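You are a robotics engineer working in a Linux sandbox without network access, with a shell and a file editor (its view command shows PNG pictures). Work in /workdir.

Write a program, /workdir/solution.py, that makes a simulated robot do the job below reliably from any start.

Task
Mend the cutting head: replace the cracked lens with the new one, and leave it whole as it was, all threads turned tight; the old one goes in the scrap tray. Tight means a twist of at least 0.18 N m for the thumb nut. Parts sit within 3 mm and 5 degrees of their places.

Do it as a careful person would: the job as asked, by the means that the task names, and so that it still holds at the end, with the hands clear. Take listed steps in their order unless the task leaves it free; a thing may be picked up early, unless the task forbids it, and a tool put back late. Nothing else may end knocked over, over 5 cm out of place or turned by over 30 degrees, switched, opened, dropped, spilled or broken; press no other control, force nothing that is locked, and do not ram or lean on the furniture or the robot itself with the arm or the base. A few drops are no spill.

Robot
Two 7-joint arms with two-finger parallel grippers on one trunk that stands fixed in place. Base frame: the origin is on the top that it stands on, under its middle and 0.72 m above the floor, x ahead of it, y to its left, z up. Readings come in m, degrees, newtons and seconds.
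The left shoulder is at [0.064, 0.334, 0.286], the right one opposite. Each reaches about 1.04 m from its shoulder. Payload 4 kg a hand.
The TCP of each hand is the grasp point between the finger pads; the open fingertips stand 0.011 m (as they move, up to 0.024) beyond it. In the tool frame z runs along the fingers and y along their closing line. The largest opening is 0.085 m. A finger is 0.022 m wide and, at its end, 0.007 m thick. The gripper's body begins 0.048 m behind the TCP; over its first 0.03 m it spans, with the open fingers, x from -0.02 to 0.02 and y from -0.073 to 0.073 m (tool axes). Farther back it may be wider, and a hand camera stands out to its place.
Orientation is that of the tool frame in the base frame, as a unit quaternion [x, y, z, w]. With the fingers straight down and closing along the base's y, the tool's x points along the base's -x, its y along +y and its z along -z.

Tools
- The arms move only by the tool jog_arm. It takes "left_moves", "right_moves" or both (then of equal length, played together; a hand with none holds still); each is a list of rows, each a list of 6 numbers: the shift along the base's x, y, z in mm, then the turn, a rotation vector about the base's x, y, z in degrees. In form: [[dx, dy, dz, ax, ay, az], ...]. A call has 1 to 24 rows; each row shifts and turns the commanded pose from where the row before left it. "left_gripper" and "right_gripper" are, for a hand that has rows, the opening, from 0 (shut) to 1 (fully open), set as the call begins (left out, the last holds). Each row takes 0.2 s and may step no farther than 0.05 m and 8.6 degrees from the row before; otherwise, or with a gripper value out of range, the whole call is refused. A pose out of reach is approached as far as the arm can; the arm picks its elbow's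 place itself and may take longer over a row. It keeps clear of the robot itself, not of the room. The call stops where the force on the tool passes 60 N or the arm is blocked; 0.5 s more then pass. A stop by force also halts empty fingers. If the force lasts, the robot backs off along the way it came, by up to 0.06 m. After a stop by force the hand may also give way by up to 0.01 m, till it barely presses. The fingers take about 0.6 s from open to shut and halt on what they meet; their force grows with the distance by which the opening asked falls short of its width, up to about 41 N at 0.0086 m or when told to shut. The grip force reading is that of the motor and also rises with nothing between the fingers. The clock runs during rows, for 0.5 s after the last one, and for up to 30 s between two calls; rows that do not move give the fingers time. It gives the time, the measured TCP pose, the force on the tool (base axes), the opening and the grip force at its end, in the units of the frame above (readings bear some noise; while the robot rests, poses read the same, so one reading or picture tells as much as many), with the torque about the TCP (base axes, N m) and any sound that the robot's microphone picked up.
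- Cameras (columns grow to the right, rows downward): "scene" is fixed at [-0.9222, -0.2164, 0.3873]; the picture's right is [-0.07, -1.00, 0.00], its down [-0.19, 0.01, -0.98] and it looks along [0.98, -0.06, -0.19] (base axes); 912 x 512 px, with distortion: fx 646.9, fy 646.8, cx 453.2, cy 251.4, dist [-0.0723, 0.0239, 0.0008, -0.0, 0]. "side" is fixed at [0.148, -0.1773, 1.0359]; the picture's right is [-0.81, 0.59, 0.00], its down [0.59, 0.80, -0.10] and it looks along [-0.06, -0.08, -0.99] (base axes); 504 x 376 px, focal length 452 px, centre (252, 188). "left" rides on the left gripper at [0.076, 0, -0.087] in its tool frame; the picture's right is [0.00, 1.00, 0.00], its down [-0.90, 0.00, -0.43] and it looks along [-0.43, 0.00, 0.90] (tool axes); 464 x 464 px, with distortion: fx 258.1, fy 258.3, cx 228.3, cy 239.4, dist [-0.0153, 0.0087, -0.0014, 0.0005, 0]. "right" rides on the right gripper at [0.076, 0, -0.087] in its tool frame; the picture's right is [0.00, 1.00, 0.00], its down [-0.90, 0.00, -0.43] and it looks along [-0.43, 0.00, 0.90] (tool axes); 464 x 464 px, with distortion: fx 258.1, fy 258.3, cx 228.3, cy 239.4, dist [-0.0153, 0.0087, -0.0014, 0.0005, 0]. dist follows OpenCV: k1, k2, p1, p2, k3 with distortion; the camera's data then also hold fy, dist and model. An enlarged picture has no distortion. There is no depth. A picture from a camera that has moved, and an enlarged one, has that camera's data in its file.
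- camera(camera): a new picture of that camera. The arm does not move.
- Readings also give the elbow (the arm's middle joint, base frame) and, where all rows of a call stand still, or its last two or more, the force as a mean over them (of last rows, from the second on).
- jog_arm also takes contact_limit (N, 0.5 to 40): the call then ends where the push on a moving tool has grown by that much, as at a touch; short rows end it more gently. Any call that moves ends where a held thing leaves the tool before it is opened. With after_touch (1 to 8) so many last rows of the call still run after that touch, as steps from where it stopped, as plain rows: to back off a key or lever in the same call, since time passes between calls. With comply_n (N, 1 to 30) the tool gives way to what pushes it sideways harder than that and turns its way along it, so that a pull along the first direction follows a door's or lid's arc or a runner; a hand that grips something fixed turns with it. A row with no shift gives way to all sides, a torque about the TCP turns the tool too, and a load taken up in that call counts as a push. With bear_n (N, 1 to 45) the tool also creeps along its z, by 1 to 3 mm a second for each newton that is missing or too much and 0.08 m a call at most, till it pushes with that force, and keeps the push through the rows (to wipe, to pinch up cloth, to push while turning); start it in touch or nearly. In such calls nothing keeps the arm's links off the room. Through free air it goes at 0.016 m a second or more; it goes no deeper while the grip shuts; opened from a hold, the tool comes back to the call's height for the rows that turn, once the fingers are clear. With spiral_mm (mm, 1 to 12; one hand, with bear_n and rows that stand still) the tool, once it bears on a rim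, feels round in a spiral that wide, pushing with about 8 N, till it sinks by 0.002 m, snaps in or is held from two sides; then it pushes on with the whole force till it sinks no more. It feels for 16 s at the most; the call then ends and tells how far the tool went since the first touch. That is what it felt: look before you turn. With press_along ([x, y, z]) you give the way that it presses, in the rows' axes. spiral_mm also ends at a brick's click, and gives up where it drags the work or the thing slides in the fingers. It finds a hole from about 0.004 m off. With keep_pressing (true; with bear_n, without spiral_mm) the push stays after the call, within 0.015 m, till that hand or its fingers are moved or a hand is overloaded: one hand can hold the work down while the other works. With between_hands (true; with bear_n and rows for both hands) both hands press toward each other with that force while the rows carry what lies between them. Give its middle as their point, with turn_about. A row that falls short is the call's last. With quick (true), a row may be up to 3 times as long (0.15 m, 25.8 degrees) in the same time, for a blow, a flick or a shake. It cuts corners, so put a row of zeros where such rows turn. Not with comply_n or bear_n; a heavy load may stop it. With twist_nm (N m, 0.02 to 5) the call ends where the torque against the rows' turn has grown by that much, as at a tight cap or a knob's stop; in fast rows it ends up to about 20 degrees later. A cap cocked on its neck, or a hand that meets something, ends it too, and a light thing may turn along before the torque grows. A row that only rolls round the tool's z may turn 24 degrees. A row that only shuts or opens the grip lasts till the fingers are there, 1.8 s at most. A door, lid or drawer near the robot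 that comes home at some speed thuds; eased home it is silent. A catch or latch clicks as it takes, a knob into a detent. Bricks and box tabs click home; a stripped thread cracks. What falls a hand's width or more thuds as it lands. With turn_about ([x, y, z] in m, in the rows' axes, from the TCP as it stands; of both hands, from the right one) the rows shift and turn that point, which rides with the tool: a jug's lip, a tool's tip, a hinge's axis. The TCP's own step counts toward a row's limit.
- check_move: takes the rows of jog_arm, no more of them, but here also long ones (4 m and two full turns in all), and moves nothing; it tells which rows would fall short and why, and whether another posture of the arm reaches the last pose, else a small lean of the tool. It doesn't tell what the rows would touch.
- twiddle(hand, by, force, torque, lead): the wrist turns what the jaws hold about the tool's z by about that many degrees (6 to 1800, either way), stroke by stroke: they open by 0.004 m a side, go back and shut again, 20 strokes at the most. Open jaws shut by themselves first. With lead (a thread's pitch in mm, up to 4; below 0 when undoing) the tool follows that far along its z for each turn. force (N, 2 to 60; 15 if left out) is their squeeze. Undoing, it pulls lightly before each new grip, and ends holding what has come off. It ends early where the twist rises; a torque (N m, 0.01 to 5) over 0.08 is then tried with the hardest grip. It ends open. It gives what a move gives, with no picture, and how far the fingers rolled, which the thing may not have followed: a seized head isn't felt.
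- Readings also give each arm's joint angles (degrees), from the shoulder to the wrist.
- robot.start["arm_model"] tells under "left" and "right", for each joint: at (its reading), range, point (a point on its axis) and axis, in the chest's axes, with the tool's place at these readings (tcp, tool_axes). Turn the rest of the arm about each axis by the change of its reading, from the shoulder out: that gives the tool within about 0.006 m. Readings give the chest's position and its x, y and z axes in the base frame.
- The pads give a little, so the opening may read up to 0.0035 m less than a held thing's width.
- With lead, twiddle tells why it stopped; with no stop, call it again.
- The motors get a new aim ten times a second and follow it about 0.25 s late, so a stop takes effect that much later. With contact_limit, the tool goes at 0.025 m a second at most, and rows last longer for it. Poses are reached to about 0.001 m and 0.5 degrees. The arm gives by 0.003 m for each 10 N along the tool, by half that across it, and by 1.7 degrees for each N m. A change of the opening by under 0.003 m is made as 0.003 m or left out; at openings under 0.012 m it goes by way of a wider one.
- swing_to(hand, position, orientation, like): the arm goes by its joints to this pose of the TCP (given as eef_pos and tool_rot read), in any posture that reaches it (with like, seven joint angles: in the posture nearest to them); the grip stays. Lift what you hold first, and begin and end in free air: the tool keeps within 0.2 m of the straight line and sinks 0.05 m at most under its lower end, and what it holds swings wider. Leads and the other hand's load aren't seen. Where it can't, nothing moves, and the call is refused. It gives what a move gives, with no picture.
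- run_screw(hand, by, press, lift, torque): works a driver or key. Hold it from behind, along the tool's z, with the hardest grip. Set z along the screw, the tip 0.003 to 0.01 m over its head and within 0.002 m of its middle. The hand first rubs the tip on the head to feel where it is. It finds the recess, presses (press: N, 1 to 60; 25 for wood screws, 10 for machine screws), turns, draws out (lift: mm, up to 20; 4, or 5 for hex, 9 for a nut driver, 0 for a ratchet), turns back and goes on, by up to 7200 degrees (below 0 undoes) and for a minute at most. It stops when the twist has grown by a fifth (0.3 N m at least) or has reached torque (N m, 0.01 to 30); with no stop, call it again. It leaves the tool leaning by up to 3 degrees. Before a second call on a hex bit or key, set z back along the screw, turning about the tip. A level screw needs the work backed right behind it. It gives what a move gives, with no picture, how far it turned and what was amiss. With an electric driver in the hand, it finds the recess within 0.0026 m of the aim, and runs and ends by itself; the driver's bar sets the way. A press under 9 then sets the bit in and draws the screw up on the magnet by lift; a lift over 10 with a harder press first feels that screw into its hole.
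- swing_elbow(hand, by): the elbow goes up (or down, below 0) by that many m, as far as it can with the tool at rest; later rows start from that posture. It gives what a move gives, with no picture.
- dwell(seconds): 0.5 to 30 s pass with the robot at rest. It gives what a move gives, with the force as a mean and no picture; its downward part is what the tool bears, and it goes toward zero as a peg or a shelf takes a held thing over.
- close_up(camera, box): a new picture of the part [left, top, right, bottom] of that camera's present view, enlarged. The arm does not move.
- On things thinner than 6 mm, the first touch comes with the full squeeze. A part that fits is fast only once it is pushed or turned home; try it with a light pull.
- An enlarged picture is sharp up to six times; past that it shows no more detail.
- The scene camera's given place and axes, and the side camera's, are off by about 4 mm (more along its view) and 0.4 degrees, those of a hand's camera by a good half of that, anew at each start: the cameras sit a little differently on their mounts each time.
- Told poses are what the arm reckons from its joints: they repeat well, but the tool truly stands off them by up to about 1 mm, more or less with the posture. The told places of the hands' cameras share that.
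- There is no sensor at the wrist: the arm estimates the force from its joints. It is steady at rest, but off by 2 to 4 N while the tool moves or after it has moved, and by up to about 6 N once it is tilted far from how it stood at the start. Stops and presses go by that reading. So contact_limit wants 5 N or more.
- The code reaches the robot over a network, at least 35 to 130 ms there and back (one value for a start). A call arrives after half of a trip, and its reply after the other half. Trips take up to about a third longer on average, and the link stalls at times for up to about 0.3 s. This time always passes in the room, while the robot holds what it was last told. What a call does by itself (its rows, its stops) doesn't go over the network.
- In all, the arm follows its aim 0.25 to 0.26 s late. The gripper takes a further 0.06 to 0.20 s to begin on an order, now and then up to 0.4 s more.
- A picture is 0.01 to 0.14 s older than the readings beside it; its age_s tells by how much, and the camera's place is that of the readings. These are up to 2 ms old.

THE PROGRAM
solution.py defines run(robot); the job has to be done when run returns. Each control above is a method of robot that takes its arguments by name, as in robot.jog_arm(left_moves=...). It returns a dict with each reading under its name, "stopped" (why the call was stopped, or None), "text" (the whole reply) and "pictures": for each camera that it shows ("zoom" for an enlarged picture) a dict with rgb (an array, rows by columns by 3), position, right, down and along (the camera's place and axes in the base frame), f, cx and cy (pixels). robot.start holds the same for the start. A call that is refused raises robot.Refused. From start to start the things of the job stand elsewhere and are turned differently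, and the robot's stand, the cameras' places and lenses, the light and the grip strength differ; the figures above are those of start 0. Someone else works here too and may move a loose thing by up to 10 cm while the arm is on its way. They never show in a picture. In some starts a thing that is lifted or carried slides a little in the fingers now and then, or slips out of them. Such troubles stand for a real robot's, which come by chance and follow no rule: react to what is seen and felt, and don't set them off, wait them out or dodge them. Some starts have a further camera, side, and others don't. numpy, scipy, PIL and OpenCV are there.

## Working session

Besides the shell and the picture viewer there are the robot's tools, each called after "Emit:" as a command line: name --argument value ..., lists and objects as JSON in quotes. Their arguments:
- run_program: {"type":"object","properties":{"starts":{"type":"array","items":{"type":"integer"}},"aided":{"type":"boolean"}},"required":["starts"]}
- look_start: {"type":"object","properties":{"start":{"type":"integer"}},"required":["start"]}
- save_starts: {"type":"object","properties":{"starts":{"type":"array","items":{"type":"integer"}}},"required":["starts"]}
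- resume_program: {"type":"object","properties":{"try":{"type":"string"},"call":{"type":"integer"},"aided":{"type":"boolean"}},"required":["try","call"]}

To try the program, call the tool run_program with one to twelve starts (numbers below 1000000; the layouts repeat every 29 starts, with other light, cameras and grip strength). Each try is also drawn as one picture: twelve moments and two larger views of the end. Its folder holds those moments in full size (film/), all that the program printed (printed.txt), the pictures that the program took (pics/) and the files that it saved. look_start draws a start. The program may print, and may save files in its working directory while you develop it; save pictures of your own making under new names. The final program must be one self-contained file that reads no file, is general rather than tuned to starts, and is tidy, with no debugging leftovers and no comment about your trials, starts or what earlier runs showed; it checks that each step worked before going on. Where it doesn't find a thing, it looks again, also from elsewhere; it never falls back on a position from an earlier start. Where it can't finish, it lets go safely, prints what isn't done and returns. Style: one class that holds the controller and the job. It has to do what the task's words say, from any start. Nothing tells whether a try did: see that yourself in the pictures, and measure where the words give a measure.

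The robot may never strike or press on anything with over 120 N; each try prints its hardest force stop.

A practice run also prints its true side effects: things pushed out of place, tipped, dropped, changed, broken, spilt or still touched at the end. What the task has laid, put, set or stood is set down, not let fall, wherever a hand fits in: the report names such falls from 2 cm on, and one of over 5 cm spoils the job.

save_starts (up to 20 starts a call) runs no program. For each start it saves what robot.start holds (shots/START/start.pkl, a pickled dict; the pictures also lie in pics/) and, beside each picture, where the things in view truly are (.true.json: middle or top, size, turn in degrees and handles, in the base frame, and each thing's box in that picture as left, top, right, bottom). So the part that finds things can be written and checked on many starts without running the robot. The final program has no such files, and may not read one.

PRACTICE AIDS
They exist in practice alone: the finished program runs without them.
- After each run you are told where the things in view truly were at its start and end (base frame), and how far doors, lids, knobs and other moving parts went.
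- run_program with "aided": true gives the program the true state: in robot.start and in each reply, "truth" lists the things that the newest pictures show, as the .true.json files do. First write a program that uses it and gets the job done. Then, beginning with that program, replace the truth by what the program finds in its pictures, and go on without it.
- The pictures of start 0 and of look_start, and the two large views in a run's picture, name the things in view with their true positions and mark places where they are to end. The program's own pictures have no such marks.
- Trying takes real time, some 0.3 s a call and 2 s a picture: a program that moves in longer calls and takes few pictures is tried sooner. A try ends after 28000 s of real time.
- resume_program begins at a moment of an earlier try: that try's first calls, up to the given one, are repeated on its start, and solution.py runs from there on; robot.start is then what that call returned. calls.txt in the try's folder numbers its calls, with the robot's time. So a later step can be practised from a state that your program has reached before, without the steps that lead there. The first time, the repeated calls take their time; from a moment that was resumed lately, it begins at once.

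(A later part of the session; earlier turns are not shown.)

```bash
cd /workdir; wc -l dev/main.py; sed -n 1,460p dev/main.py
```

```text
1348 dev/main.py
"""Mend the cutting head: take it apart, swap the lens, build it up again and tighten the nuts.

Lengths are in m and angles in degrees. A pose is a 4 x 4 matrix; a state is the same as
(x, y, z, yaw, pitch, roll). A part's frame lies in the middle of its underside. A hand's frame
lies in its TCP, with z toward the wrist and x toward the camera. An outline is a rounded
rectangle: (half length, half width, corner radius).
"""
import itertools
import re
from types import SimpleNamespace

import cv2
import numpy as np
from scipy.ndimage import distance_transform_edt, gaussian_filter1d
from scipy.optimize import least_squares
from scipy.spatial.distance import cdist
from scipy.spatial.transform import Rotation

# The robot.
SIDE = {'left': 1, 'right': -1}
OTHER = {'left': 'right', 'right': 'left'}
UPPER_ARM, FOREARM, WRIST = 0.4207, 0.3144, 0.3095
FULL_OPENING, OPENING, STROKE_OPENING = 0.085, 0.044, 0.034
FINGERTIP, PAD, PAD_END = 0.0235, 0.016, 0.019
MOST_LEAN = 58
CAMERA = np.array([0.076, 0.0, 0.087])
FINGERS_IN_VIEW = 0.07  # so far below the camera's axis, the black fingers begin
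STATIONS = ((0.34, 0.24, -10), (0.30, 0.21, -85), (0.36, 0.45, 50), (0.52, 0.22, -10), (0.2, 0.66, 120))
STATION_HEIGHT = 0.40
FOLDED = np.array([0, -25, 110, 80, 23, 92, 0])

# The things.
PLATE = (0.04608, 0.01808, 0.0083)
KNOB, SHANK, HOLE, CONE = (0.0127,) * 3, (0.0065,) * 3, (0.0033,) * 3, (0.012,) * 3
TRAY, TRAY_INSIDE = (0.075, 0.055, 0.002), (0.067, 0.047, 0.002)
TRAY_FLOOR = 0.004
NUT_SLOPE = 74.5  # the tilt of a nut that lies on its knob's rim and its shank's tip
HEAD_FOOT = (((0.05, 0.039, 0.002), 0.005), ((0.071, 0.012, 0.002), 0.008),
             ((0.03, 0.025, 0.002), 0.015), (PLATE, 0.036))
STUD, STUD_TOP, THREAD_TOP, HEAD_TOP = 0.034, 0.094, 0.090, 0.119
LEAD = 0.001 / 360
THREAD = (THREAD_TOP - 0.084) / LEAD
TIGHT = ((12, 0.23), (36, 0.19))  # so many torque readings in a row with this mean, in N m
OVER_STUDS, OVER_BENCH = 0.110, 0.055
LOOSE = ('bench', 'tray', 'astray')

# Colours, once the bench is balanced to BENCH_RGB: ranges of hue, saturation and value.
BENCH_RGB = np.array([0.33, 0.49, 0.42])
COLOURS = {
    'green': ((132, 172), (0.17, 0.6), (0.16, 0.85)),
    'gold': ((36, 64), (0.33, 1), (0.3, 9)),
    'red': ((-18, 14), (0.45, 1), (0.1, 9)),
    'blue': ((200, 238), (0.45, 1), (0.3, 9)),
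    'copper': ((10, 38), (0.45, 1), (0.2, 9)),
    'silver': ((-30, 330), (0, 0.17), (0.42, 9)),
    'black': ((-30, 330), (0, 1), (0, 0.3)),
}

# The map of the bench.
CELL, CORNER, CELLS = 0.0025, np.array([-0.3, -0.9]), (480, 720)
COARSE = 4
POST = 1.0  # the height that stands for the robot's own posts
LEVELS = np.array([0, 0.015, 0.03, 0.05, 0.07, 0.09, 0.12, 0.15, 0.18, 0.21, 0.24, 0.275])


def frame(x=0.0, y=0.0, z=0.0, yaw=0.0, pitch=0.0, roll=0.0):
    """The pose of a state; arrays give a stack of poses."""
    state = np.stack(np.broadcast_arrays(x, y, z, yaw, pitch, roll), -1).astype(float)
    pose = np.zeros(state.shape[:-1] + (4, 4))
    turn = Rotation.from_euler('ZYX', state[..., 3:].reshape(-1, 3), degrees=True)
    pose[..., :3, :3] = turn.as_matrix().reshape(state.shape[:-1] + (3, 3))
    pose[..., :3, 3] = state[..., :3]
    pose[..., 3, 3] = 1
    return pose


def state_of(pose):
    angles = np.stack([np.arctan2(pose[..., 1, 0], pose[..., 0, 0]),
                       -np.arcsin(np.clip(pose[..., 2, 0], -1, 1)),
                       np.arctan2(pose[..., 2, 1], pose[..., 2, 2])], -1)
    return np.concatenate([pose[..., :3, 3], np.degrees(angles)], -1)


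def carry(pose, points):
    return np.asarray(points) @ np.swapaxes(pose[..., :3, :3], -1, -2) + pose[..., None, :3, 3]


def wrap(angle):
    return (angle + 180) % 360 - 180


def combinations(*values):
    """Every combination of the values, as one flat array for each of them."""
    return [axis.ravel() for axis in np.meshgrid(*values, indexing='ij')]


def line(start, end, step, turn):
    """States from just after start up to end, no more than a step and a turn apart."""
    change = end - start
    count = max(1, np.ceil(np.linalg.norm(change[:3]) / step), np.ceil(np.linalg.norm(change[3:]) / turn))
    return start + change * np.arange(1, count + 1)[:, None] / count


def outside(outline, x, y):
    """How far points lie outside an outline; below 0 within it."""
    length, width, radius = outline
    x, y = np.abs(x) - length + radius, np.abs(y) - width + radius
    return np.hypot(np.maximum(x, 0), np.maximum(y, 0)) + np.minimum(np.maximum(x, y), 0) - radius


def rim(outline, z=0.0, spacing=0.003):
    """Points along an outline, and their outward normals."""
    length, width, radius = outline
    count = max(2, round(1.6 * radius / spacing))
    angles = np.radians((np.arange(4 * count) + 0.5) * 90 / count)
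    normals = [np.c_[np.cos(angles), np.sin(angles)]]
    points = [np.sign(normals[0]) * (length - radius, width - radius) + radius * normals[0]]
    for normal in np.array([(1, 0), (-1, 0), (0, 1), (0, -1)]):
        half = (width if normal[0] else length) - radius
        steps = np.linspace(-half, half, round(2 * half / spacing))[:, None]
        points.append(normal * (length, width) + steps * normal[::-1])
        normals.append(normal + 0 * steps)
    points, normals = np.vstack(points), np.vstack(normals)
    return np.c_[points, np.full(len(points), z)], np.c_[normals, np.zeros(len(points))]


def prism(outline, low, high, spacing=0.008):
    return np.vstack([rim(outline, z, spacing)[0] for z in (low, high)])


def project(picture, points):
    ray = points - picture['position']
    depth = np.maximum(ray @ picture['along'], 1e-3)
    x, y = ray @ picture['right'] / depth, ray @ picture['down'] / depth
    k1, k2, p1, p2, k3 = picture.get('dist', np.zeros(5))
    x, y = np.clip(x, -2, 2), np.clip(y, -2, 2)
    r = x * x + y * y
    gain = 1 + r * (k1 + r * (k2 + r * k3))
    u = x * gain + 2 * p1 * x * y + p2 * (r + 2 * x * x)
    v = y * gain + 2 * p2 * x * y + p1 * (r + 2 * y * y)
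    return np.stack([picture['cx'] + picture['f'] * u, picture['cy'] + picture.get('fy', picture['f']) * v], -1)


def silhouette(picture, pose, pieces):
    """Points on the contour that a body of convex pieces shows in a picture, and the contour's way there."""
    pixels = [project(picture, carry(pose, piece)).astype(np.float32) for piece in pieces]
    hulls = [cv2.convexHull(corners, clockwise=True, returnPoints=False)[:, 0] for corners in pixels]
    points, ways = [], []
    for piece, hull in zip(pieces, hulls):
        for corner, way in zip(piece[hull], piece[np.roll(hull, -1)] - piece[hull]):
            count = max(1, round(15 * np.linalg.norm(way) / np.ptp(piece)))
            points += [corner + way * (k + 0.5) / count for k in range(count)]
            ways += [way / np.linalg.norm(way)] * count
    shown = [all(cv2.pointPolygonTest(corners[hull], pixel, True) < 0.5 for corners, hull in zip(pixels, hulls))
             for pixel in project(picture, carry(pose, points)).tolist()]
    return np.array(points)[shown], np.array(ways)[shown]


def sample(image, pixels, border=cv2.BORDER_CONSTANT):
    pixels = pixels.astype(np.float32)
    return cv2.remap(image, pixels[..., 0], pixels[..., 1], cv2.INTER_LINEAR, borderMode=border)


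def look_up(grid, points):
    index = np.clip(np.rint((points[..., :2] - CORNER) / CELL).astype(int), 0, np.array(CELLS) - 1)
    return grid[index[..., 0], index[..., 1]]


def stamp(grid, points, value):
    """Fill the convex hull of the points in a map."""
    corners = np.rint((points[:, :2] - CORNER) / CELL).astype(np.int32)[:, ::-1]
    cv2.fillConvexPoly(grid, cv2.convexHull(np.ascontiguousarray(corners)), float(value))


def widen(grid, margin):
    size = 2 * round(margin / CELL) + 1
    return cv2.dilate(grid, cv2.getStructuringElement(cv2.MORPH_ELLIPSE, (size, size)))


class HeadMender:
    """Controls both arms and does the job."""

    def __init__(self, robot):
        self.robot = robot
        self.reading = dict(robot.start)
        self.chest = np.array(robot.start['chest position'])
        self.shoulder = {hand: self.chest + (*robot.start['arm_model'][hand]['point'][0][:2], 0) for hand in SIDE}
        self.aim = {hand: self.measured(hand) for hand in SIDE}
        self.hand = None
        self.fitter = None
        self.folded = {}
        self.rest = {}
        self.held = None
        self.grasp = None
        self.planned_grasp = None
        self.hand_points = self.hand_model()

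        self.balance = {}
        self.camera_error = {}
        self.head_measured_by = None
        x, y = np.meshgrid(*(CORNER[i] + CELL * np.arange(CELLS[i]) for i in (0, 1)), indexing='ij')
        self.ground = np.stack([x, y, 0 * x], -1)
        self.relief = np.full(CELLS, LEVELS[-1], np.float32)
        self.bench = np.zeros(CELLS, np.float32)
        self.crest = np.zeros(CELLS, np.float32)

        self.head = self.thing('cutting head', 'silver', PLATE, 0.084)
        self.tray = self.thing('scrap tray', 'red', TRAY, 0.03)
        self.old_lens = self.thing('cracked lens', 'gold', PLATE, 0.012, frame(z=0.036))
        self.new_lens = self.thing('new lens', 'gold', PLATE, 0.012, frame(z=0.036))
        self.covers = [self.thing('spacer plate', 'red', PLATE, 0.010, frame(z=0.048)),
                       self.thing('window cell', 'blue', PLATE, 0.012, frame(z=0.058)),
                       self.thing('nozzle block', 'silver', PLATE, 0.014, frame(z=0.070),
                                  [prism(PLATE, 0, 0.014), prism(CONE, 0.014, 0.033)])]
        self.nuts = [self.thing(name, 'black', KNOB, 0.035, frame(x=x, z=0.084),
                                [prism(KNOB, 0.0226, 0.035, 0.002), prism(SHANK, 0, 0.0226, 0.002)])
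                     for name, x in (('first thumb nut', STUD), ('second thumb nut', -STUD))]
        self.parts = [self.old_lens, self.new_lens, *self.covers, *self.nuts]
        self.idle_twists = {hand: [] for hand in SIDE}

    @staticmethod
    def thing(name, colour, outline, height, seat=None, pieces=None):
        """A thing's record. Its place is 'head', 'bench', 'tray' or 'hand'; 'astray' where it has
        toppled or lies on something else; None while unknown."""
        pieces = pieces or [prism(outline, 0, height)]
        return SimpleNamespace(name=name, colour=colour, outline=outline, height=height, seat=seat,
                               pieces=pieces, shell=np.vstack(pieces), middle=pieces[0].mean(0),
                               is_nut=outline == KNOB, pose=None, place=None, tight=True, misses=0)

    # ---------------------------------------------------------------- the job

    def mend(self):
        try:
            self.survey()
            self.choose_hand()
            for part in (*self.nuts, *self.covers[::-1]):
                self.bring(part, 'bench')
            self.bring(self.old_lens, 'tray' if self.can_bring(self.old_lens, self.hand, 'tray') else 'bench')
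            for part in (self.new_lens, *self.covers, *self.nuts):
                self.bring(part, 'head')
            if self.old_lens.place == 'tray':
                self.revisit_tray()
            self.bring(self.old_lens, 'tray')
        except (RuntimeError, self.robot.Refused) as trouble:
            print(f'Stopped: {trouble}.')
        try:
            self.withdraw()
        except (RuntimeError, self.robot.Refused) as trouble:
            print(f'The hand could not withdraw: {trouble}.')
        self.report()

    def report(self):
        undone = [f'the {part.name} is not on the head' for part in self.parts[1:] if part.place != 'head']
        undone += [f'the {nut.name} is not tightened' for nut in self.nuts if not nut.tight]
        if self.old_lens.place != 'tray':
            undone.append('the cracked lens is not in the scrap tray')
        print('Not done: ' + '; '.join(undone) + '.' if undone else 'The cutting head is mended.')

    def withdraw(self):
        """Set down whatever is still held and take the hand clear of the work."""
        if self.hand is None:
            return
        if self.still_held() and self.held.place == 'hand':
            part = self.held
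            if not self.put(part, 'bench'):
                self.lower(frame(z=-carry(self.held_pose(), part.shell)[:, 2].min()) @ frame(*self.aim[self.hand]), 0.005)
                part.place, part.pose = 'astray', self.held_pose()
        self.release()
        self.rise(max(0.16 - self.aim[self.hand][2], 0))
        self.travel(self.station(self.hand, 0))

    def survey(self):
        """Look the bench over with both hand cameras, map it and find head, new lens and tray."""
        for height, radius in ((0.02, 1.0), (0.1, 0.59)):
            goals = {}
            for hand, state in self.aim.items():
                out = state[:2] - self.shoulder[hand][:2]
                place = self.shoulder[hand][:2] + out * min(1, radius / np.linalg.norm(out))
                goals[hand] = np.r_[place, np.clip(0.335, state[2], state[2] + height), state[3:]]
            self.move_both(goals)
        wanted = (self.head, self.new_lens, self.tray)
        for number in range(len(STATIONS)):
            if number >= 3 and all(thing.place for thing in wanted):
                break
            self.move_both({hand: state_of(self.station(hand, number)) for hand in SIDE})
            for hand in SIDE:
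                self.rest.setdefault(hand, self.reading[hand + '_joint angles'])
                picture = self.look(hand)
                for thing in wanted:
                    if thing.place is None:
                        self.find(thing, picture, 0.4)
        self.move_both({hand: state_of(self.station(hand, 0)) for hand in SIDE})
        for thing in wanted:
            if thing.place is None:
                raise RuntimeError(f'the {thing.name} is nowhere to be seen')
        for part in (self.old_lens, *self.covers, *self.nuts):
            part.place, part.pose = 'head', self.head.pose @ part.seat

    def choose_hand(self):
        """Work with the arm that gets at all the seats with the plainest grasps."""
        def awkwardness(hand):
            return sum(next((rank for rank, grasp in enumerate(self.grasps(part))
                             if len(self.seatings(part, hand, grasp))), 99) for part in (self.old_lens, *self.nuts))
        self.fitter = min(SIDE, key=awkwardness)
        self.take_turn(self.fitter, self.head.pose)

    def bring(self, part, place):
        """Get a part to the head, the bench or the tray, whatever happens to it on the way."""
        for tries_left in range(12, -1, -1):
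            if part.place is None:
                self.search(part)
            if part.place == place and (part.tight or place != 'head'):
                return
            if tries_left:
                stop = self.approach(part, place)
                if self.pick(part) and not self.put(part, stop):
                    break
        raise RuntimeError(f'the {part.name} would not go to the {place}')

    def approach(self, part, place):
        """Put a hand over the part, set for a grasp. Gives where that grasp can take the part:
        to the place itself, or to the bench, to be taken anew there."""
        for stop in dict.fromkeys((place, 'bench')):
            for hand in (self.hand, OTHER[self.hand]):
                if not self.can_bring(part, hand, stop):
                    continue
                at_head = 'head' in (part.place, stop)
                self.take_turn(hand, self.head.pose if at_head else part.pose)
                if at_head and self.head_measured_by != hand:
                    self.measure_head()
                options = self.options(part, hand, stop)
                tried = list(itertools.islice(options, part.misses))
                for grasp, pose in itertools.chain(itertools.islice(options, 8), tried):
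                    if self.travel(self.lifted(pose, part.place) @ grasp, pose @ grasp):
                        self.grasp, self.planned_grasp, part.pose = grasp, grasp, pose
                        return stop
        raise RuntimeError(f'neither hand gets at the {part.name}')

    def pick(self, part):
        """From over the part: take it and lift it clear. Tells whether it is held."""
        source = part.place
        if source != 'head' and not (self.in_place(part, 0.008) and part.place != 'head'):
            return False
        over = self.lifted(part.pose, source) @ self.grasp
        self.align(over)
        taken = self.lower(part.pose @ self.grasp, 0.005) < 0.003 and self.take_hold(part)
        if taken and source == 'head' and part.is_nut:
            taken = self.unscrew(part)
        if taken:
            part.place, part.misses = 'hand', 0
        else:
            part.misses += 1
            self.release()
        self.rise(over[2, 3] - self.aim[self.hand][2])
        if not taken:
            self.inspect(part)
        return self.still_held()

    def put(self, part, place):
        """Carry the held part to a place and leave it there. Tells whether the hand is rid of it."""
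        for attempt in range(7):
            grasp = self.planned_grasp
            goal = next((goal for goal in self.goals(part, self.hand, grasp, place)[:8]
                         if self.travel(self.lifted(goal, place) @ grasp, goal @ grasp)), None)
            if not self.still_held():
                return True
            if goal is not None:
                if place == 'head' or attempt:
                    self.measure_grasp(part)
                if (place != 'tray' or self.tray_in_place()) and self.leave(part, goal, place):
                    return True
            if goal is None and place == 'bench':
                break
            if goal is None or attempt > 2:
                place = 'bench'
        return not self.still_held()

    def leave(self, part, goal, place):
        """From over its goal: set the part down, let go and see where it is. Tells whether the hand is rid of it."""
        over = self.lifted(goal, place) @ self.grasp
        self.align(over)
        if not (self.thread_on(part, goal) if place == 'head' else self.set_down(part, goal)):
            self.rise(over[2, 3] - self.aim[self.hand][2])
            return not self.still_held()
        part.place = place
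        part.pose = frame(*goal[:2, 3], TRAY_FLOOR, state_of(goal)[3]) if place == 'tray' else goal
        screwed = place == 'head' and part.is_nut and self.screw(part)
        self.release()
        self.rise(over[2, 3] - self.aim[self.hand][2])
        if screwed and self.is_down(part):
            part.tight = True
        elif place == 'tray' and not self.tray_in_place():
            part.place = None
        else:
            self.inspect(part)
        return True

    def set_down(self, part, goal):
        """Lower the held part till it rests. Where something is in the way, the map notes it."""
        left = self.lower(frame(z=-0.002) @ goal @ self.grasp, 0.005)
        if left > 0.009 and self.holding():
            stamp(self.relief, carry(goal, part.shell), left)
        return left <= 0.009 and self.holding()

    def thread_on(self, part, seat):
        """Lower the held part over the studs: a plate onto its seat, a nut to the start of the thread."""
        def at(height):
            return frame(z=height - seat[2, 3]) @ seat @ self.grasp
        self.align(at(STUD_TOP + 0.004))
        if self.lower(at(THREAD_TOP - 0.002), 0.0015) > 0.0035 and self.holding():
            self.drive(np.tile(self.aim[self.hand], (3, 1)), bear_n=8, spiral_mm=4)
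            self.aim[self.hand] = self.measured(self.hand)
        if not self.holding() or self.held_pose()[2, 3] > THREAD_TOP + 0.002:
            return False
        if part.is_nut:
            return True
        down = frame(*self.aim[self.hand])
        down[2, 3] = at(seat[2, 3] - 0.0015)[2, 3]
        return self.lower(down, 0.004, 12) < 0.004 and self.holding()

    def tray_in_place(self):
        """Tells whether the tray stands where it stood; if not, it is found anew."""
        stayed = self.in_place(self.tray, 0.004)
        if self.tray.place is None:
            self.search(self.tray)
        return stayed

    def revisit_tray(self):
        """See that the cracked lens still lies in the tray."""
        if any(self.travel(view) for view in self.views(self.tray.pose[:3, 3], 0.2, 0.06, 0.04)):
            if not (self.tray_in_place() and self.inspect(self.old_lens)):
                self.old_lens.place = None

    # ---------------------------------------------------------------- threads

    def unscrew(self, nut):
        """Turn the gripped nut stroke by stroke till it lifts off its stud. Tells whether it is held."""
        low, high = self.arc(nut, self.hand, self.planned_grasp)
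        turned, needed = 0, THREAD - 100 if nut.tight else 0
        nut.tight = False
        for _ in range(80):
            turned += self.turn(self.stroke(high, LEAD))
            if turned > needed and self.comes_free():
                return True
            if turned > 2 * THREAD:
                break
            if not self.regrip(nut, low, min(turned, THREAD) * LEAD):
                return False
        raise RuntimeError(f'the {nut.name} does not come off')

    def screw(self, nut):
        """Run the gripped nut down its thread, then go on in small steps till it is tight. The torque
        readings are noisy, so many are averaged. Tells whether the nut stayed on its stud."""
        low, high = self.arc(nut, self.hand, self.planned_grasp)
        turned, caught, twists = 0, False, []
        for _ in range(80):
            if turned < THREAD - 150:
                turned += self.turn(self.stroke(max(low, self.aim[self.hand][3] + turned - THREAD + 100), LEAD))
            if turned > 450 and not caught:
                caught = not self.comes_free()
```

```bash
cd /workdir; sed -n 460,900p dev/main.py
```

```text
                caught = not self.comes_free()
                if not caught:
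                    turned = 0
                    self.lower(frame(z=-0.006) @ frame(*self.aim[self.hand]), 0.0015)
            for state in self.stroke(low, LEAD, 8) if turned >= THREAD - 150 else ():
                turned += self.turn([state])
                twists.append(self.twist() - np.mean(self.idle_twists[self.hand]))
                if any(len(twists) >= count and np.mean(twists[-count:]) >= twist for count, twist in TIGHT):
                    return True
            if turned > 2 * THREAD:
                break
            if not self.regrip(nut, high, max(THREAD - turned, 0) * LEAD):
                return False
        raise RuntimeError(f'the {nut.name} does not get tight')

    def is_down(self, nut):
        """See whether a nut has come down its stud all the way."""
        picture = self.zoom(self.hand, carry(nut.pose, nut.shell))
        pose, quality = self.fit(nut, picture, nut.pose, (0.0002, 0.0002, 0.004, 0, 0, 0))
        return quality > 0.25 and pose[2, 3] < nut.pose[2, 3] + 0.003

    def twist(self):
        return self.reading[self.hand + '_ft_torque'][2]

    def stroke(self, yaw, lead=0.0, rate=14):
        """States that turn the hand about the nut's axis toward a yaw, as far as the arm can, following the lead."""
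        start = self.aim[self.hand]
        upright = abs(state_of(self.grasp)[4]) < 1
        axis = start[:2] if upright else (frame(*start) @ np.linalg.inv(self.grasp))[:2, 3]
        count = 1 + int(abs(yaw - start[3]) / (rate if upright else 8))
        angles = np.linspace(0, yaw - start[3], count + 1)[1:25]
        states = state_of(frame(*axis, angles * lead, angles) @ frame(*-axis) @ frame(*start))
        states[:, 3] = start[3] + angles
        short = self.first_short(states)
        return states if short is None else states[:max(short - 1, 0)]

    def turn(self, states):
        """Go through the states; gives the angle turned."""
        yaw = self.aim[self.hand][3]
        self.drive(states)
        return abs(self.aim[self.hand][3] - yaw)

    def regrip(self, nut, yaw, height):
        """Let go of the nut, turn back to a yaw and take it again, at a height over its seat."""
        self.release(STROKE_OPENING)
        self.idle_twists[self.hand].append(self.twist())
        self.grasp = self.planned_grasp
        if self.turn(self.stroke(yaw)) < 15:
            return False
        self.idle_twists[self.hand].append(self.twist())
        self.resync()
        self.raise_elbow()
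        x, y, z = (self.head.pose @ nut.seat)[:3, 3]
        self.align(frame(x, y, z + height, self.aim[self.hand][3]) @ self.grasp, 0.001)
        return self.take_hold(nut)

    def comes_free(self):
        """Pull lightly on the gripped nut; go back down if the thread holds it."""
        start, height = self.aim[self.hand], self.measured(self.hand)[2]
        self.drive(line(start, start + (0, 0, 0.004, 0, 0, 0), 0.002, 8))
        if self.measured(self.hand)[2] - height > 0.002:
            return True
        self.drive([start])
        return False

    # ---------------------------------------------------------------- choosing grasps and places

    @staticmethod
    def grasps(part):
        """Poses of the hand in the part's frame, the plainest first. A nut is taken from above to turn it,
        at a slant to stand it up or to lay it down, and from its side or end to end to shift it."""
        if part.is_nut:
            above = frame(*part.middle, pitch=np.array([0, -6, 6, -12, 12])) @ frame(z=PAD)
            pitch = np.array([45, 35, -55, -48, 90, -90, 70, -70, 110, -110, 135, -135, 145, -145, 180])
            by_shank = np.abs(np.abs(pitch) - 140) < 10
            around = frame(z=np.where(by_shank, 0.009, part.middle[2]), pitch=pitch) @ frame(z=PAD_END)
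            lean, shift, yaw = combinations([0, -15, 15, -30], [0, -0.005, 0.005], [90, -90])
            ends = frame(z=part.height / 2, pitch=90) @ frame(y=shift, yaw=yaw, pitch=lean) @ frame(z=PAD_END)
            return np.concatenate([above, around, ends])
        pitch, shift = combinations([0, -6, 6, -12, 12, -18, 18, -30], [0, -0.012, 0.012, -0.022, 0.022, -0.03, 0.03])
        order = np.argsort(np.abs(pitch) + 700 * np.abs(shift), kind='stable')
        height = 0.0105 + 0.011 * np.sin(np.radians(np.abs(pitch)))
        return (frame(x=shift, z=height, pitch=pitch) @ frame(z=PAD))[order]

    @staticmethod
    def stance(part, pitch):
        """The pose of a part that rests on the origin, tipped by a pitch."""
        pose = frame(pitch=pitch) @ frame(*-part.middle)
        return frame(z=-carry(pose, part.shell)[:, 2].min()) @ pose

    @staticmethod
    def likenesses(part):
        """The poses that the part's symmetry makes the same as its present one."""
        if not part.is_nut:
            return part.pose @ frame(yaw=np.array([0, 180]))
        x, y, z = part.pose[:3, 2]
        yaw, pitch = np.degrees([np.arctan2(y, x), np.arctan2(np.hypot(x, y), z)])
        return frame(*part.pose[:3, 3], yaw, pitch) @ frame(yaw=np.arange(0, 360, 20))

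    @staticmethod
    def lifted(pose, place):
        return frame(z=OVER_STUDS - pose[..., 2, 3] if place == 'head' else OVER_BENCH) @ pose

    def can_bring(self, part, hand, place):
        return next(self.options(part, hand, place), None) is not None

    def options(self, part, hand, place):
        """Grasps that suit the part both where it is and at the place, each with the part's pose
        turned the way in which the hand takes it."""
        heights = self.terrain(without=part)
        for grasp in self.grasps(part):
            if part.place == 'head':
                poses = self.seatings(part, hand, grasp)
            else:
                poses = self.likenesses(part)
                poses = self.handiest(hand, poses[self.workable(hand, poses, grasp, part.place, heights)], grasp,
                                      widen(heights, 0.012))
            if len(poses) and len(self.goals(part, hand, grasp, place)):
                for pose in poses[:2]:
                    yield grasp, pose

    def goals(self, part, hand, grasp, place):
        """Poses at a place in which a part so grasped can be set down, the best first."""
        return {'head': self.seatings, 'bench': self.parkings, 'tray': self.scrappings}[place](part, hand, grasp)

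    def seatings(self, part, hand, grasp):
        seat = self.head.pose @ part.seat
        if part.is_nut:
            low, high = self.arc(part, hand, grasp) if grasp[2, 2] > 0.9 else (0, 0)
            return frame(*seat[:3, 3], (low + high) / 2 + np.array([0, -25, 25])) if high - low > 60 else []
        poses = seat @ frame(yaw=np.array([0, 180]))
        heights = self.terrain(without=self.head)
        return self.handiest(hand, poses[self.workable(hand, poses, grasp, 'head', heights)], grasp,
                             widen(heights, 0.012))

    def arc(self, nut, hand, grasp):
        """The widest range of yaws through which the hand can turn a nut on its stud."""
        x, y, z = (self.head.pose @ nut.seat)[:3, 3]
        yaws = self.bearing(hand, np.array([x, y])) + np.arange(-150, 151, 5)
        heights = self.terrain(without=self.head)
        heights = np.maximum(widen(heights, 0.008), widen(heights * (heights == POST), 0.015))
        good = self.workable(hand, frame(x, y, z, yaws), grasp, 'head', heights)
        runs = [list(run) for fits, run in itertools.groupby(range(len(yaws)), good.__getitem__) if fits]
        run = max(runs, key=len, default=[0])
        trim = max(len(run) - 45, 0) // 2
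        return yaws[run[trim]], yaws[run[-1 - trim]]

    def parkings(self, part, hand, grasp):
        """Poses on the bare bench, upright if the grasp allows. Else a nut is laid down, such that
        it can be stood up from there."""
        heights = self.terrain(without=part)
        for pitch in (0, -90, 90, 180) if part.is_nut else (0,):
            stance = self.stance(part, pitch)
            if (stance @ grasp)[2, 2] < np.cos(np.radians(MOST_LEAN)):
                continue
            poses, found = self.spots(part, hand, stance, grasp, heights), []
            for first in range(0, len(poses), 400):
                some = poses[first:first + 400]
                some = some[self.workable(hand, some, grasp, 'bench', widen(heights, 0.01))]
                if abs(pitch) == 90:
                    slanted = frame(*part.middle, 90 + pitch, 45) @ frame(z=PAD_END)
                    some = some[self.workable(hand, some, slanted, 'bench', widen(heights, 0.025))]
                found += list(some)
                if len(found) > 150:
                    break
            if found:
                return [found[rank] for rank in (0, 3, 8, 16, 30, 50, 90, 150) if rank < len(found)]
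        return []

    def spots(self, part, hand, stance, grasp, heights):
        """Poses with room all round, the nearest to the head first, and well in from the bench's edge.
        What one arm may have to pass to the other goes where both reach."""
        inland = distance_transform_edt(self.bench) * CELL
        room = distance_transform_edt((heights == 0) & (inland > 0.02)) * CELL
        spots = self.ground[::5, ::5][room[::5, ::5] > part.outline[1] + 0.022]
        posts = [shoulder[:2] for shoulder in self.shoulder.values()] + [(0, 0)]
        spots = spots[(cdist(spots[:, :2], posts) > (0.18, 0.18, 0.15)).all(1)]
        index, yaws = combinations(np.arange(len(spots)), np.arange(0, 360, 30))
        spots = spots[index]
        poses = frame(*spots.T, yaws + state_of(self.head.pose)[3]) @ stance
        gap = look_up(room, carry(poses, part.shell[::3])).min(1)
        good = (gap > 0.022) & self.in_reach(hand, self.lifted(poses, 'bench') @ grasp, 0.02)
        good &= self.in_reach(hand, poses @ grasp, 0.02)
        cost = np.linalg.norm(spots - self.head.pose[:3, 3], axis=1) + 4 * np.maximum(0.045 - gap, 0)
        cost += 2 * np.maximum(0.12 - look_up(inland, spots), 0) + 3 * np.maximum(0.06 - spots[:, 0], 0)
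        cost += 0.0006 * np.abs(self.wrist_turn(hand, poses @ grasp))
        if part is self.old_lens or hand != self.fitter:
            away = np.linalg.norm(spots[:, :2] - self.shoulder[OTHER[hand]][:2], axis=1)
            cost += 20 * np.maximum(np.abs(away - 0.48) - 0.2, 0)
        return poses[good][np.argsort(cost[good])]

    def scrappings(self, part, hand, grasp):
        """Poses on the tray's floor, as level and as near its middle as the arm allows."""
        x, y, yaw, pitch, roll = combinations([0, -0.012, 0.012], [0, -0.008, 0.008], np.arange(0, 360, 15),
                                              [0, -6, 6], [0, -6, 6])
        poses = self.tray.pose @ frame(x, y, TRAY_FLOOR, yaw, pitch, roll)
        poses[:, 2, 3] += TRAY_FLOOR - carry(poses, part.shell)[..., 2].min(1)
        fingers = carry(grasp, self.hand_points[self.hand_points[:, 2] < 0])
        points = carry(np.linalg.inv(self.tray.pose) @ poses, np.vstack([part.shell, fingers]))
        gap = -outside(TRAY_INSIDE, points[..., 0], points[..., 1]).max(1)
        cost = np.hypot(pitch, roll) - 1000 * np.minimum(gap, 0.014) + 0.03 * np.abs(self.wrist_turn(hand, poses @ grasp))
        poses = poses[gap > 0.006][np.argsort(cost[gap > 0.006])]
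        return poses[self.workable(hand, poses, grasp, 'tray', self.terrain(without=part))][::2]

    def handiest(self, hand, poses, grasp, heights):
        """The poses in order: first those with room for the hand and with the wrist least turned."""
        cramped = self.clearance(poses @ grasp, self.hand_points, heights) < 0
        return poses[np.argsort(np.abs(self.wrist_turn(hand, poses @ grasp)) + 100 * cramped)]

    def workable(self, hand, poses, grasp, place, heights):
        """For which poses of a part the hand can come down to it without touching anything else."""
        low, high = poses @ grasp, self.lifted(poses, place) @ grasp
        good = self.in_reach(hand, low, 0.006) & self.in_reach(hand, high, 0.006)
        good &= (low[:, 2, 2] > np.cos(np.radians(MOST_LEAN))) & (np.abs(low[:, 2, 1]) < 0.6)
        good[good] = self.clearance(low[good], self.hand_points, heights) > -0.001
        return good

    # ---------------------------------------------------------------- models of the robot and the bench

    @staticmethod
    def hand_model():
        """Points on the undersides of the fingers, the gripper's body, the camera and the wrist."""
        half = OPENING / 2
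        slabs = ((0, -0.011, 0.011, half + 0.008), (0.015, -0.011, 0.011, half + 0.012),
                 (0.036, -0.019, 0.019, half + 0.015), (0.048, -0.02, 0.02, half + 0.032),
                 (0.085, -0.025, 0.025, 0.069), (0.095, 0.04, 0.102, 0.024))
        points = [rim((0.046,) * 3, z, 0.012)[0] for z in (0.09, 0.2, WRIST)]
        for height, back, front, side in slabs:
            along = np.linspace(back, front, 2 + int((front - back) / 0.012))
            across = np.linspace(-side, side, 2 + int(side / 0.005))
            points.append(np.column_stack(combinations(along, across, height - FINGERTIP)))
        return np.vstack(points)

    def bearing(self, hand, points):
        out = points[..., :2] - self.shoulder[hand][:2]
        return np.degrees(np.arctan2(out[..., 1], out[..., 0]))

    def wrist_turn(self, hand, poses):
        """How far the last joint stands from the middle of its range."""
        return wrap(state_of(poses)[..., 3] - self.bearing(hand, poses[..., :3, 3] + WRIST * poses[..., :3, 2]))

    def in_reach(self, hand, poses, margin=0.0):
        """Whether the arm, elbow up, reaches the poses with a margin to spare, its forearm above the clutter."""
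        wrist = poses[..., :3, 3] + WRIST * poses[..., :3, 2]
        out = wrist - self.shoulder[hand]
        span, level = np.linalg.norm(out, axis=-1), np.linalg.norm(out[..., :2], axis=-1)
        bend = np.arccos(np.clip((FOREARM ** 2 + span ** 2 - UPPER_ARM ** 2) / (2 * FOREARM * span), -1, 1))
        slope = np.arctan2(out[..., 2], level) - bend
        forearm = np.concatenate([out[..., :2] * (np.cos(slope) / level)[..., None], np.sin(slope)[..., None]], -1)
        good = (span > 0.25 + 2 * margin) & (span < 0.731 - margin) & ((forearm * poses[..., :3, 2]).sum(-1) < 0.42)
        for points in (wrist, wrist - 0.08 * forearm, wrist - 0.16 * forearm):
            good &= points[..., 2] - 0.045 > look_up(self.crest, points)
        return good & (np.abs(self.wrist_turn(hand, poses)) < 165 - 1000 * margin)

    def terrain(self, without=None):
        """A map of heights: clutter as the cameras saw it, and the known things by their shapes."""
        return np.maximum(self.clutter(), widen(self.solids(without), CELL))

    def clutter(self):
        heights = self.relief * self.bench
        for shoulder in self.shoulder.values():
            stamp(heights, rim((0.075,) * 3)[0] + shoulder, 0)
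        return heights

    def solids(self, without=None):
        heights = np.zeros(CELLS, np.float32)
        for outline, top in ((TRAY, self.tray.height), (TRAY_INSIDE, TRAY_FLOOR)) if self.tray.place else ():
            stamp(heights, carry(self.tray.pose, rim(outline)[0]), top)
        tops = [rim((0.04,) * 3, POST)[0] + shoulder for shoulder in self.shoulder.values()]
        tops += [rim((0.055,) * 3, 0.12)[0], rim((0.06, 0.025, 0.02), POST)[0] - (0.04, 0, 0)]
        with_head = self.head.place and without is not self.head
        if with_head:
            tops += [carry(self.head.pose, rim(outline, top)[0]) for outline, top in HEAD_FOOT]
            tops += [carry(self.head.pose, rim(SHANK, STUD_TOP)[0] + (x, 0, 0)) for x in (STUD, -STUD)]
        tops += [carry(part.pose, piece) for part in self.parts for piece in part.pieces
                 if part is not without and (part.place in LOOSE or part.place == 'head' and with_head)]
        for points in sorted(tops, key=lambda points: points[:, 2].max()):
            stamp(heights, points, points[:, 2].max())
        return heights

    @staticmethod
    def clearance(poses, points, heights):
        points = carry(poses, points)
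        return (points[..., 2] - look_up(heights, points)).min(-1)

    def carve(self, picture):
        """Nothing stands where the camera sees through to the bare bench."""
        green = cv2.morphologyEx(self.mask(picture, 'green'), cv2.MORPH_OPEN, np.ones((3, 3)))
        green = cv2.morphologyEx(green, cv2.MORPH_CLOSE, np.ones((3, 3)))
        cells = cv2.resize(self.ground, None, fx=1 / COARSE, fy=1 / COARSE, interpolation=cv2.INTER_AREA)
        for level in LEVELS[LEVELS < picture['position'][2] - 0.05]:
            ray = cells + (0, 0, level) - picture['position']
            pixels = cv2.resize(project(picture, cells + (0, 0, level)), CELLS[::-1])
            steep = cv2.resize(np.linalg.norm(ray[..., :2], axis=-1) + 1.6 * ray[..., 2], CELLS[::-1]) < 0
            free = (sample(green, pixels) > 0.9) & steep
            self.relief[free] = np.minimum(self.relief[free], level)
        bare = cv2.erode((self.relief == 0).astype(np.uint8), np.ones((9, 9)))
        count, patches, stats, _ = cv2.connectedComponentsWithStats(bare)
        areas = stats[1:, cv2.CC_STAT_AREA]
        if count > 1:
            self.bench[:] = 0
            stamp(self.bench, self.ground[np.isin(patches, 1 + np.flatnonzero(areas > 0.1 * areas.max()))], 1)
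        self.crest = widen(self.clutter(), 0.06)

    # ---------------------------------------------------------------- seeing

    def picture(self, hand, reply, key):
        self.reading.update(reply)
        picture = {name: np.array(value, float) for name, value in reply['pictures'][key].items()
                   if name in ('rgb', 'position', 'right', 'down', 'along', 'f', 'fy', 'cx', 'cy', 'dist')}
        picture.update(hand=hand, hand_axes=frame(*self.measured(hand))[:3, :3])
        picture['position'] += picture['hand_axes'] @ self.camera_error.get(hand, np.zeros(3))
        rgb = picture['rgb'].astype(np.float32) / 255
        if hand not in self.balance:
            cast = np.log(np.maximum(rgb, 0.1) / BENCH_RGB)
            bench = (np.abs(cast @ (-0.5, 1, -0.5)) < 0.1) & (np.abs(cast @ (1, 0, -1)) < 0.6)
            if bench.mean() > 0.03:
                self.balance[hand] = (BENCH_RGB / np.median(rgb[bench], axis=0)).astype(np.float32)
        gains = self.balance.get(hand, np.ones(3, np.float32))
        picture['rgb'] = np.minimum(rgb * gains, gains.min())
        picture['hsv'] = cv2.cvtColor(cv2.GaussianBlur(picture['rgb'], (0, 0), 0.7), cv2.COLOR_RGB2HSV)
        picture['hsv'][..., 0] = (picture['hsv'][..., 0] + 30) % 360 - 30
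        return picture

    def look(self, hand):
        picture = self.picture(hand, self.robot.camera(camera=hand), hand)
        self.carve(picture)
        return picture

    def zoom(self, hand, points, margin=0.012):
        """An enlarged picture that shows the points."""
        pixels, scale = self.framing(hand, frame(*self.measured(hand)), points)
        size = len(self.robot.start['pictures'][hand]['rgb'])
        half = np.clip(np.ptp(pixels, axis=0).max() / 2 + margin * scale, size / 12, size / 2)
        middle = np.clip((pixels.min(0) + pixels.max(0)) / 2, half, size - half)
        box = [int(edge) for edge in (*(middle - half), *(middle + half))]
        return self.picture(hand, self.robot.close_up(camera=hand, box=box), 'zoom')

    def framing(self, hand, poses, points):
        """Where the hand's camera would show the points from these poses, and its pixels to the metre."""
        camera = dict(self.robot.start['pictures'][hand], position=CAMERA, right=np.array([0, -1, 0]),
                      down=np.array([-0.902, 0, 0.432]), along=np.array([-0.432, 0, -0.902]))
        points = carry(np.linalg.inv(poses), points)
        return project(camera, points), camera['f'] / np.linalg.norm(points - CAMERA, axis=-1).mean()

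    def mask(self, picture, colour):
        low, high = np.array(COLOURS[colour], float).T
        mask = (cv2.inRange(picture['hsv'], low, high) > 0).astype(np.float32)
        return mask * (1 - self.mask(picture, 'green')) if colour == 'black' else mask

    def marks(self, thing):
        """What a thing looks like from above: (colour, height, region, the share of it in that colour
        that scores nothing, and the share that scores in full)."""
        if thing is self.head:
            return (('black', HEAD_TOP - 0.004, lambda x, y: np.hypot(x - STUD, y) < 0.011, 0, 0.95),
                    ('black', HEAD_TOP - 0.004, lambda x, y: np.hypot(x + STUD, y) < 0.011, 0, 0.95),
                    ('copper', 0.09, lambda x, y: np.hypot(x, y) < 0.008, 0, 0.8),
                    ('silver', 0.084, lambda x, y: outside(PLATE, x, y) < 0, 0, 0.6),
                    ('green', 0, lambda x, y: np.abs(np.hypot(x, 1.3 * y) - 0.09) < 0.012, 0, 0.4))
        core = 0.014 if thing.outline == PLATE else 0
        outline = np.add(thing.outline, 0.007 if thing is self.tray else 0)

        def body(x, y):
            return (outside(outline, x, y) < 0) & (np.hypot(x, y) >= core)

        def around(x, y):
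            return np.abs(outside(outline, x, y) - 0.011) < 0.007

        height = thing.middle[2]
        return (thing.colour, height, body, 0, 1), (thing.colour, height, around, 1, 0), ('green', height, around, -1, 0.6)

    def candidates(self, thing, picture, floor):
        """Poses at which the picture looks like the thing, the likeliest first: on the bench, or with a
        higher floor, on top of the head."""
        step = 0.003
        marks = self.marks(thing)
        reach = np.arange(-1.2, 1.2, step / picture['position'][2]) * picture['position'][2]
        x, y = np.meshgrid(*(reach + middle for middle in picture['position'][:2]), indexing='ij')
        spots = np.stack([x, y, 0 * x + floor], -1)
        layers = [sample(self.mask(picture, mark[0]), project(picture, spots + (0, 0, mark[1]))) for mark in marks]
        u, v = np.mgrid[-35:36, -35:36] * step
        best, best_yaw = np.zeros(x.shape), np.zeros(x.shape)
        for yaw in range(0, 180, 180 if thing.is_nut else 6):
            cos, sin = np.cos(np.radians(yaw)), np.sin(np.radians(yaw))
            score = 1
            for layer, (_, _, region, worst, enough) in zip(layers, marks):
                kernel = region(cos * u + sin * v, cos * v - sin * u).astype(np.float32)
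                score = score * np.interp((cv2.filter2D(layer, -1, kernel / kernel.sum()) - worst) / (enough - worst), (0, 1), (0, 1))
            best_yaw[score > best] = yaw
            best = np.maximum(best, score)
        if floor:
            best[np.linalg.norm(spots[..., :2] - self.head.pose[:2, 3], axis=-1) > 0.05] = 0
        elif thing.is_nut:
            best[look_up(np.maximum(self.terrain(without=self.head), 1 - self.bench), spots) > 0.1] = 0
        if thing.is_nut:
            best[project(picture, spots)[..., 1] > picture['cy'] + FINGERS_IN_VIEW * picture['f']] = 0
        for _ in range(5):
            at = np.unravel_index(best.argmax(), best.shape)
            if best[at] < 0.35:
                return
            yield frame(*spots[at], best_yaw[at])
            best[np.hypot(x - x[at], y - y[at]) < max(thing.outline[0], 0.02)] = 0

    def guesses(self, thing, picture, spot):
        """The ways in which a thing seen at a spot may rest: upright, and a nut on its side or its knob too."""
        eye = picture['position']
        ray = carry(spot, [thing.middle])[0] - eye
        floor = spot[2, 3] or min(look_up(self.solids(), spot[:3, 3]), 0.015) * (thing.seat is not None)
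        turns = [(state_of(spot)[3], 0)]
        if thing.is_nut:
            turns += [(0, 180), *itertools.product(range(0, 360, 20), (90, NUT_SLOPE))]
        for yaw, pitch in turns:
            pose = frame(z=floor, yaw=yaw) @ self.stance(thing, pitch)
            middle = eye + ray * (carry(pose, [thing.middle])[0, 2] - eye[2]) / ray[2]
            yield frame(*middle[:2]) @ pose

    def find(self, thing, picture, least_quality):
        """Look for a thing in a picture, and make sure of it in an enlarged one."""
        twins = [carry(other.pose, [other.middle])[0] - picture['position'] for other in self.parts
                 if other is not thing and other.colour == thing.colour and other.place in ('head', *LOOSE)]

        def is_twin(pose):
            ray = carry(pose, [thing.middle])[0] - picture['position']
            return any(np.linalg.norm(np.cross(twin, ray)) < 0.015 * np.linalg.norm(ray) for twin in twins)

        for floor in (0, THREAD_TOP) if thing.seat is not None and self.hand else (0,):
            for spot in itertools.filterfalse(is_twin, self.candidates(thing, picture, floor)):
                guesses = np.array(list(self.guesses(thing, picture, spot)))
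                close = self.zoom(picture['hand'], np.vstack(carry(guesses, thing.shell)))
                pose, quality = self.locate(thing, close, guesses)
                if quality < least_quality or is_twin(pose):
                    continue
                if thing.colour == 'gold' and self.cracked(close, pose) != (thing is self.old_lens):
                    continue
                if look_up(self.relief, carry(pose, [thing.middle])[0]) > 0:
                    for outline in [foot for foot, _ in HEAD_FOOT] if thing is self.head else [thing.outline]:
                        stamp(self.relief, carry(pose, prism(np.add(outline, 0.014), -0.01, thing.height + 0.01)), 0)
                thing.misses = 0
                self.note(thing, pose)
                return True
        return False
```

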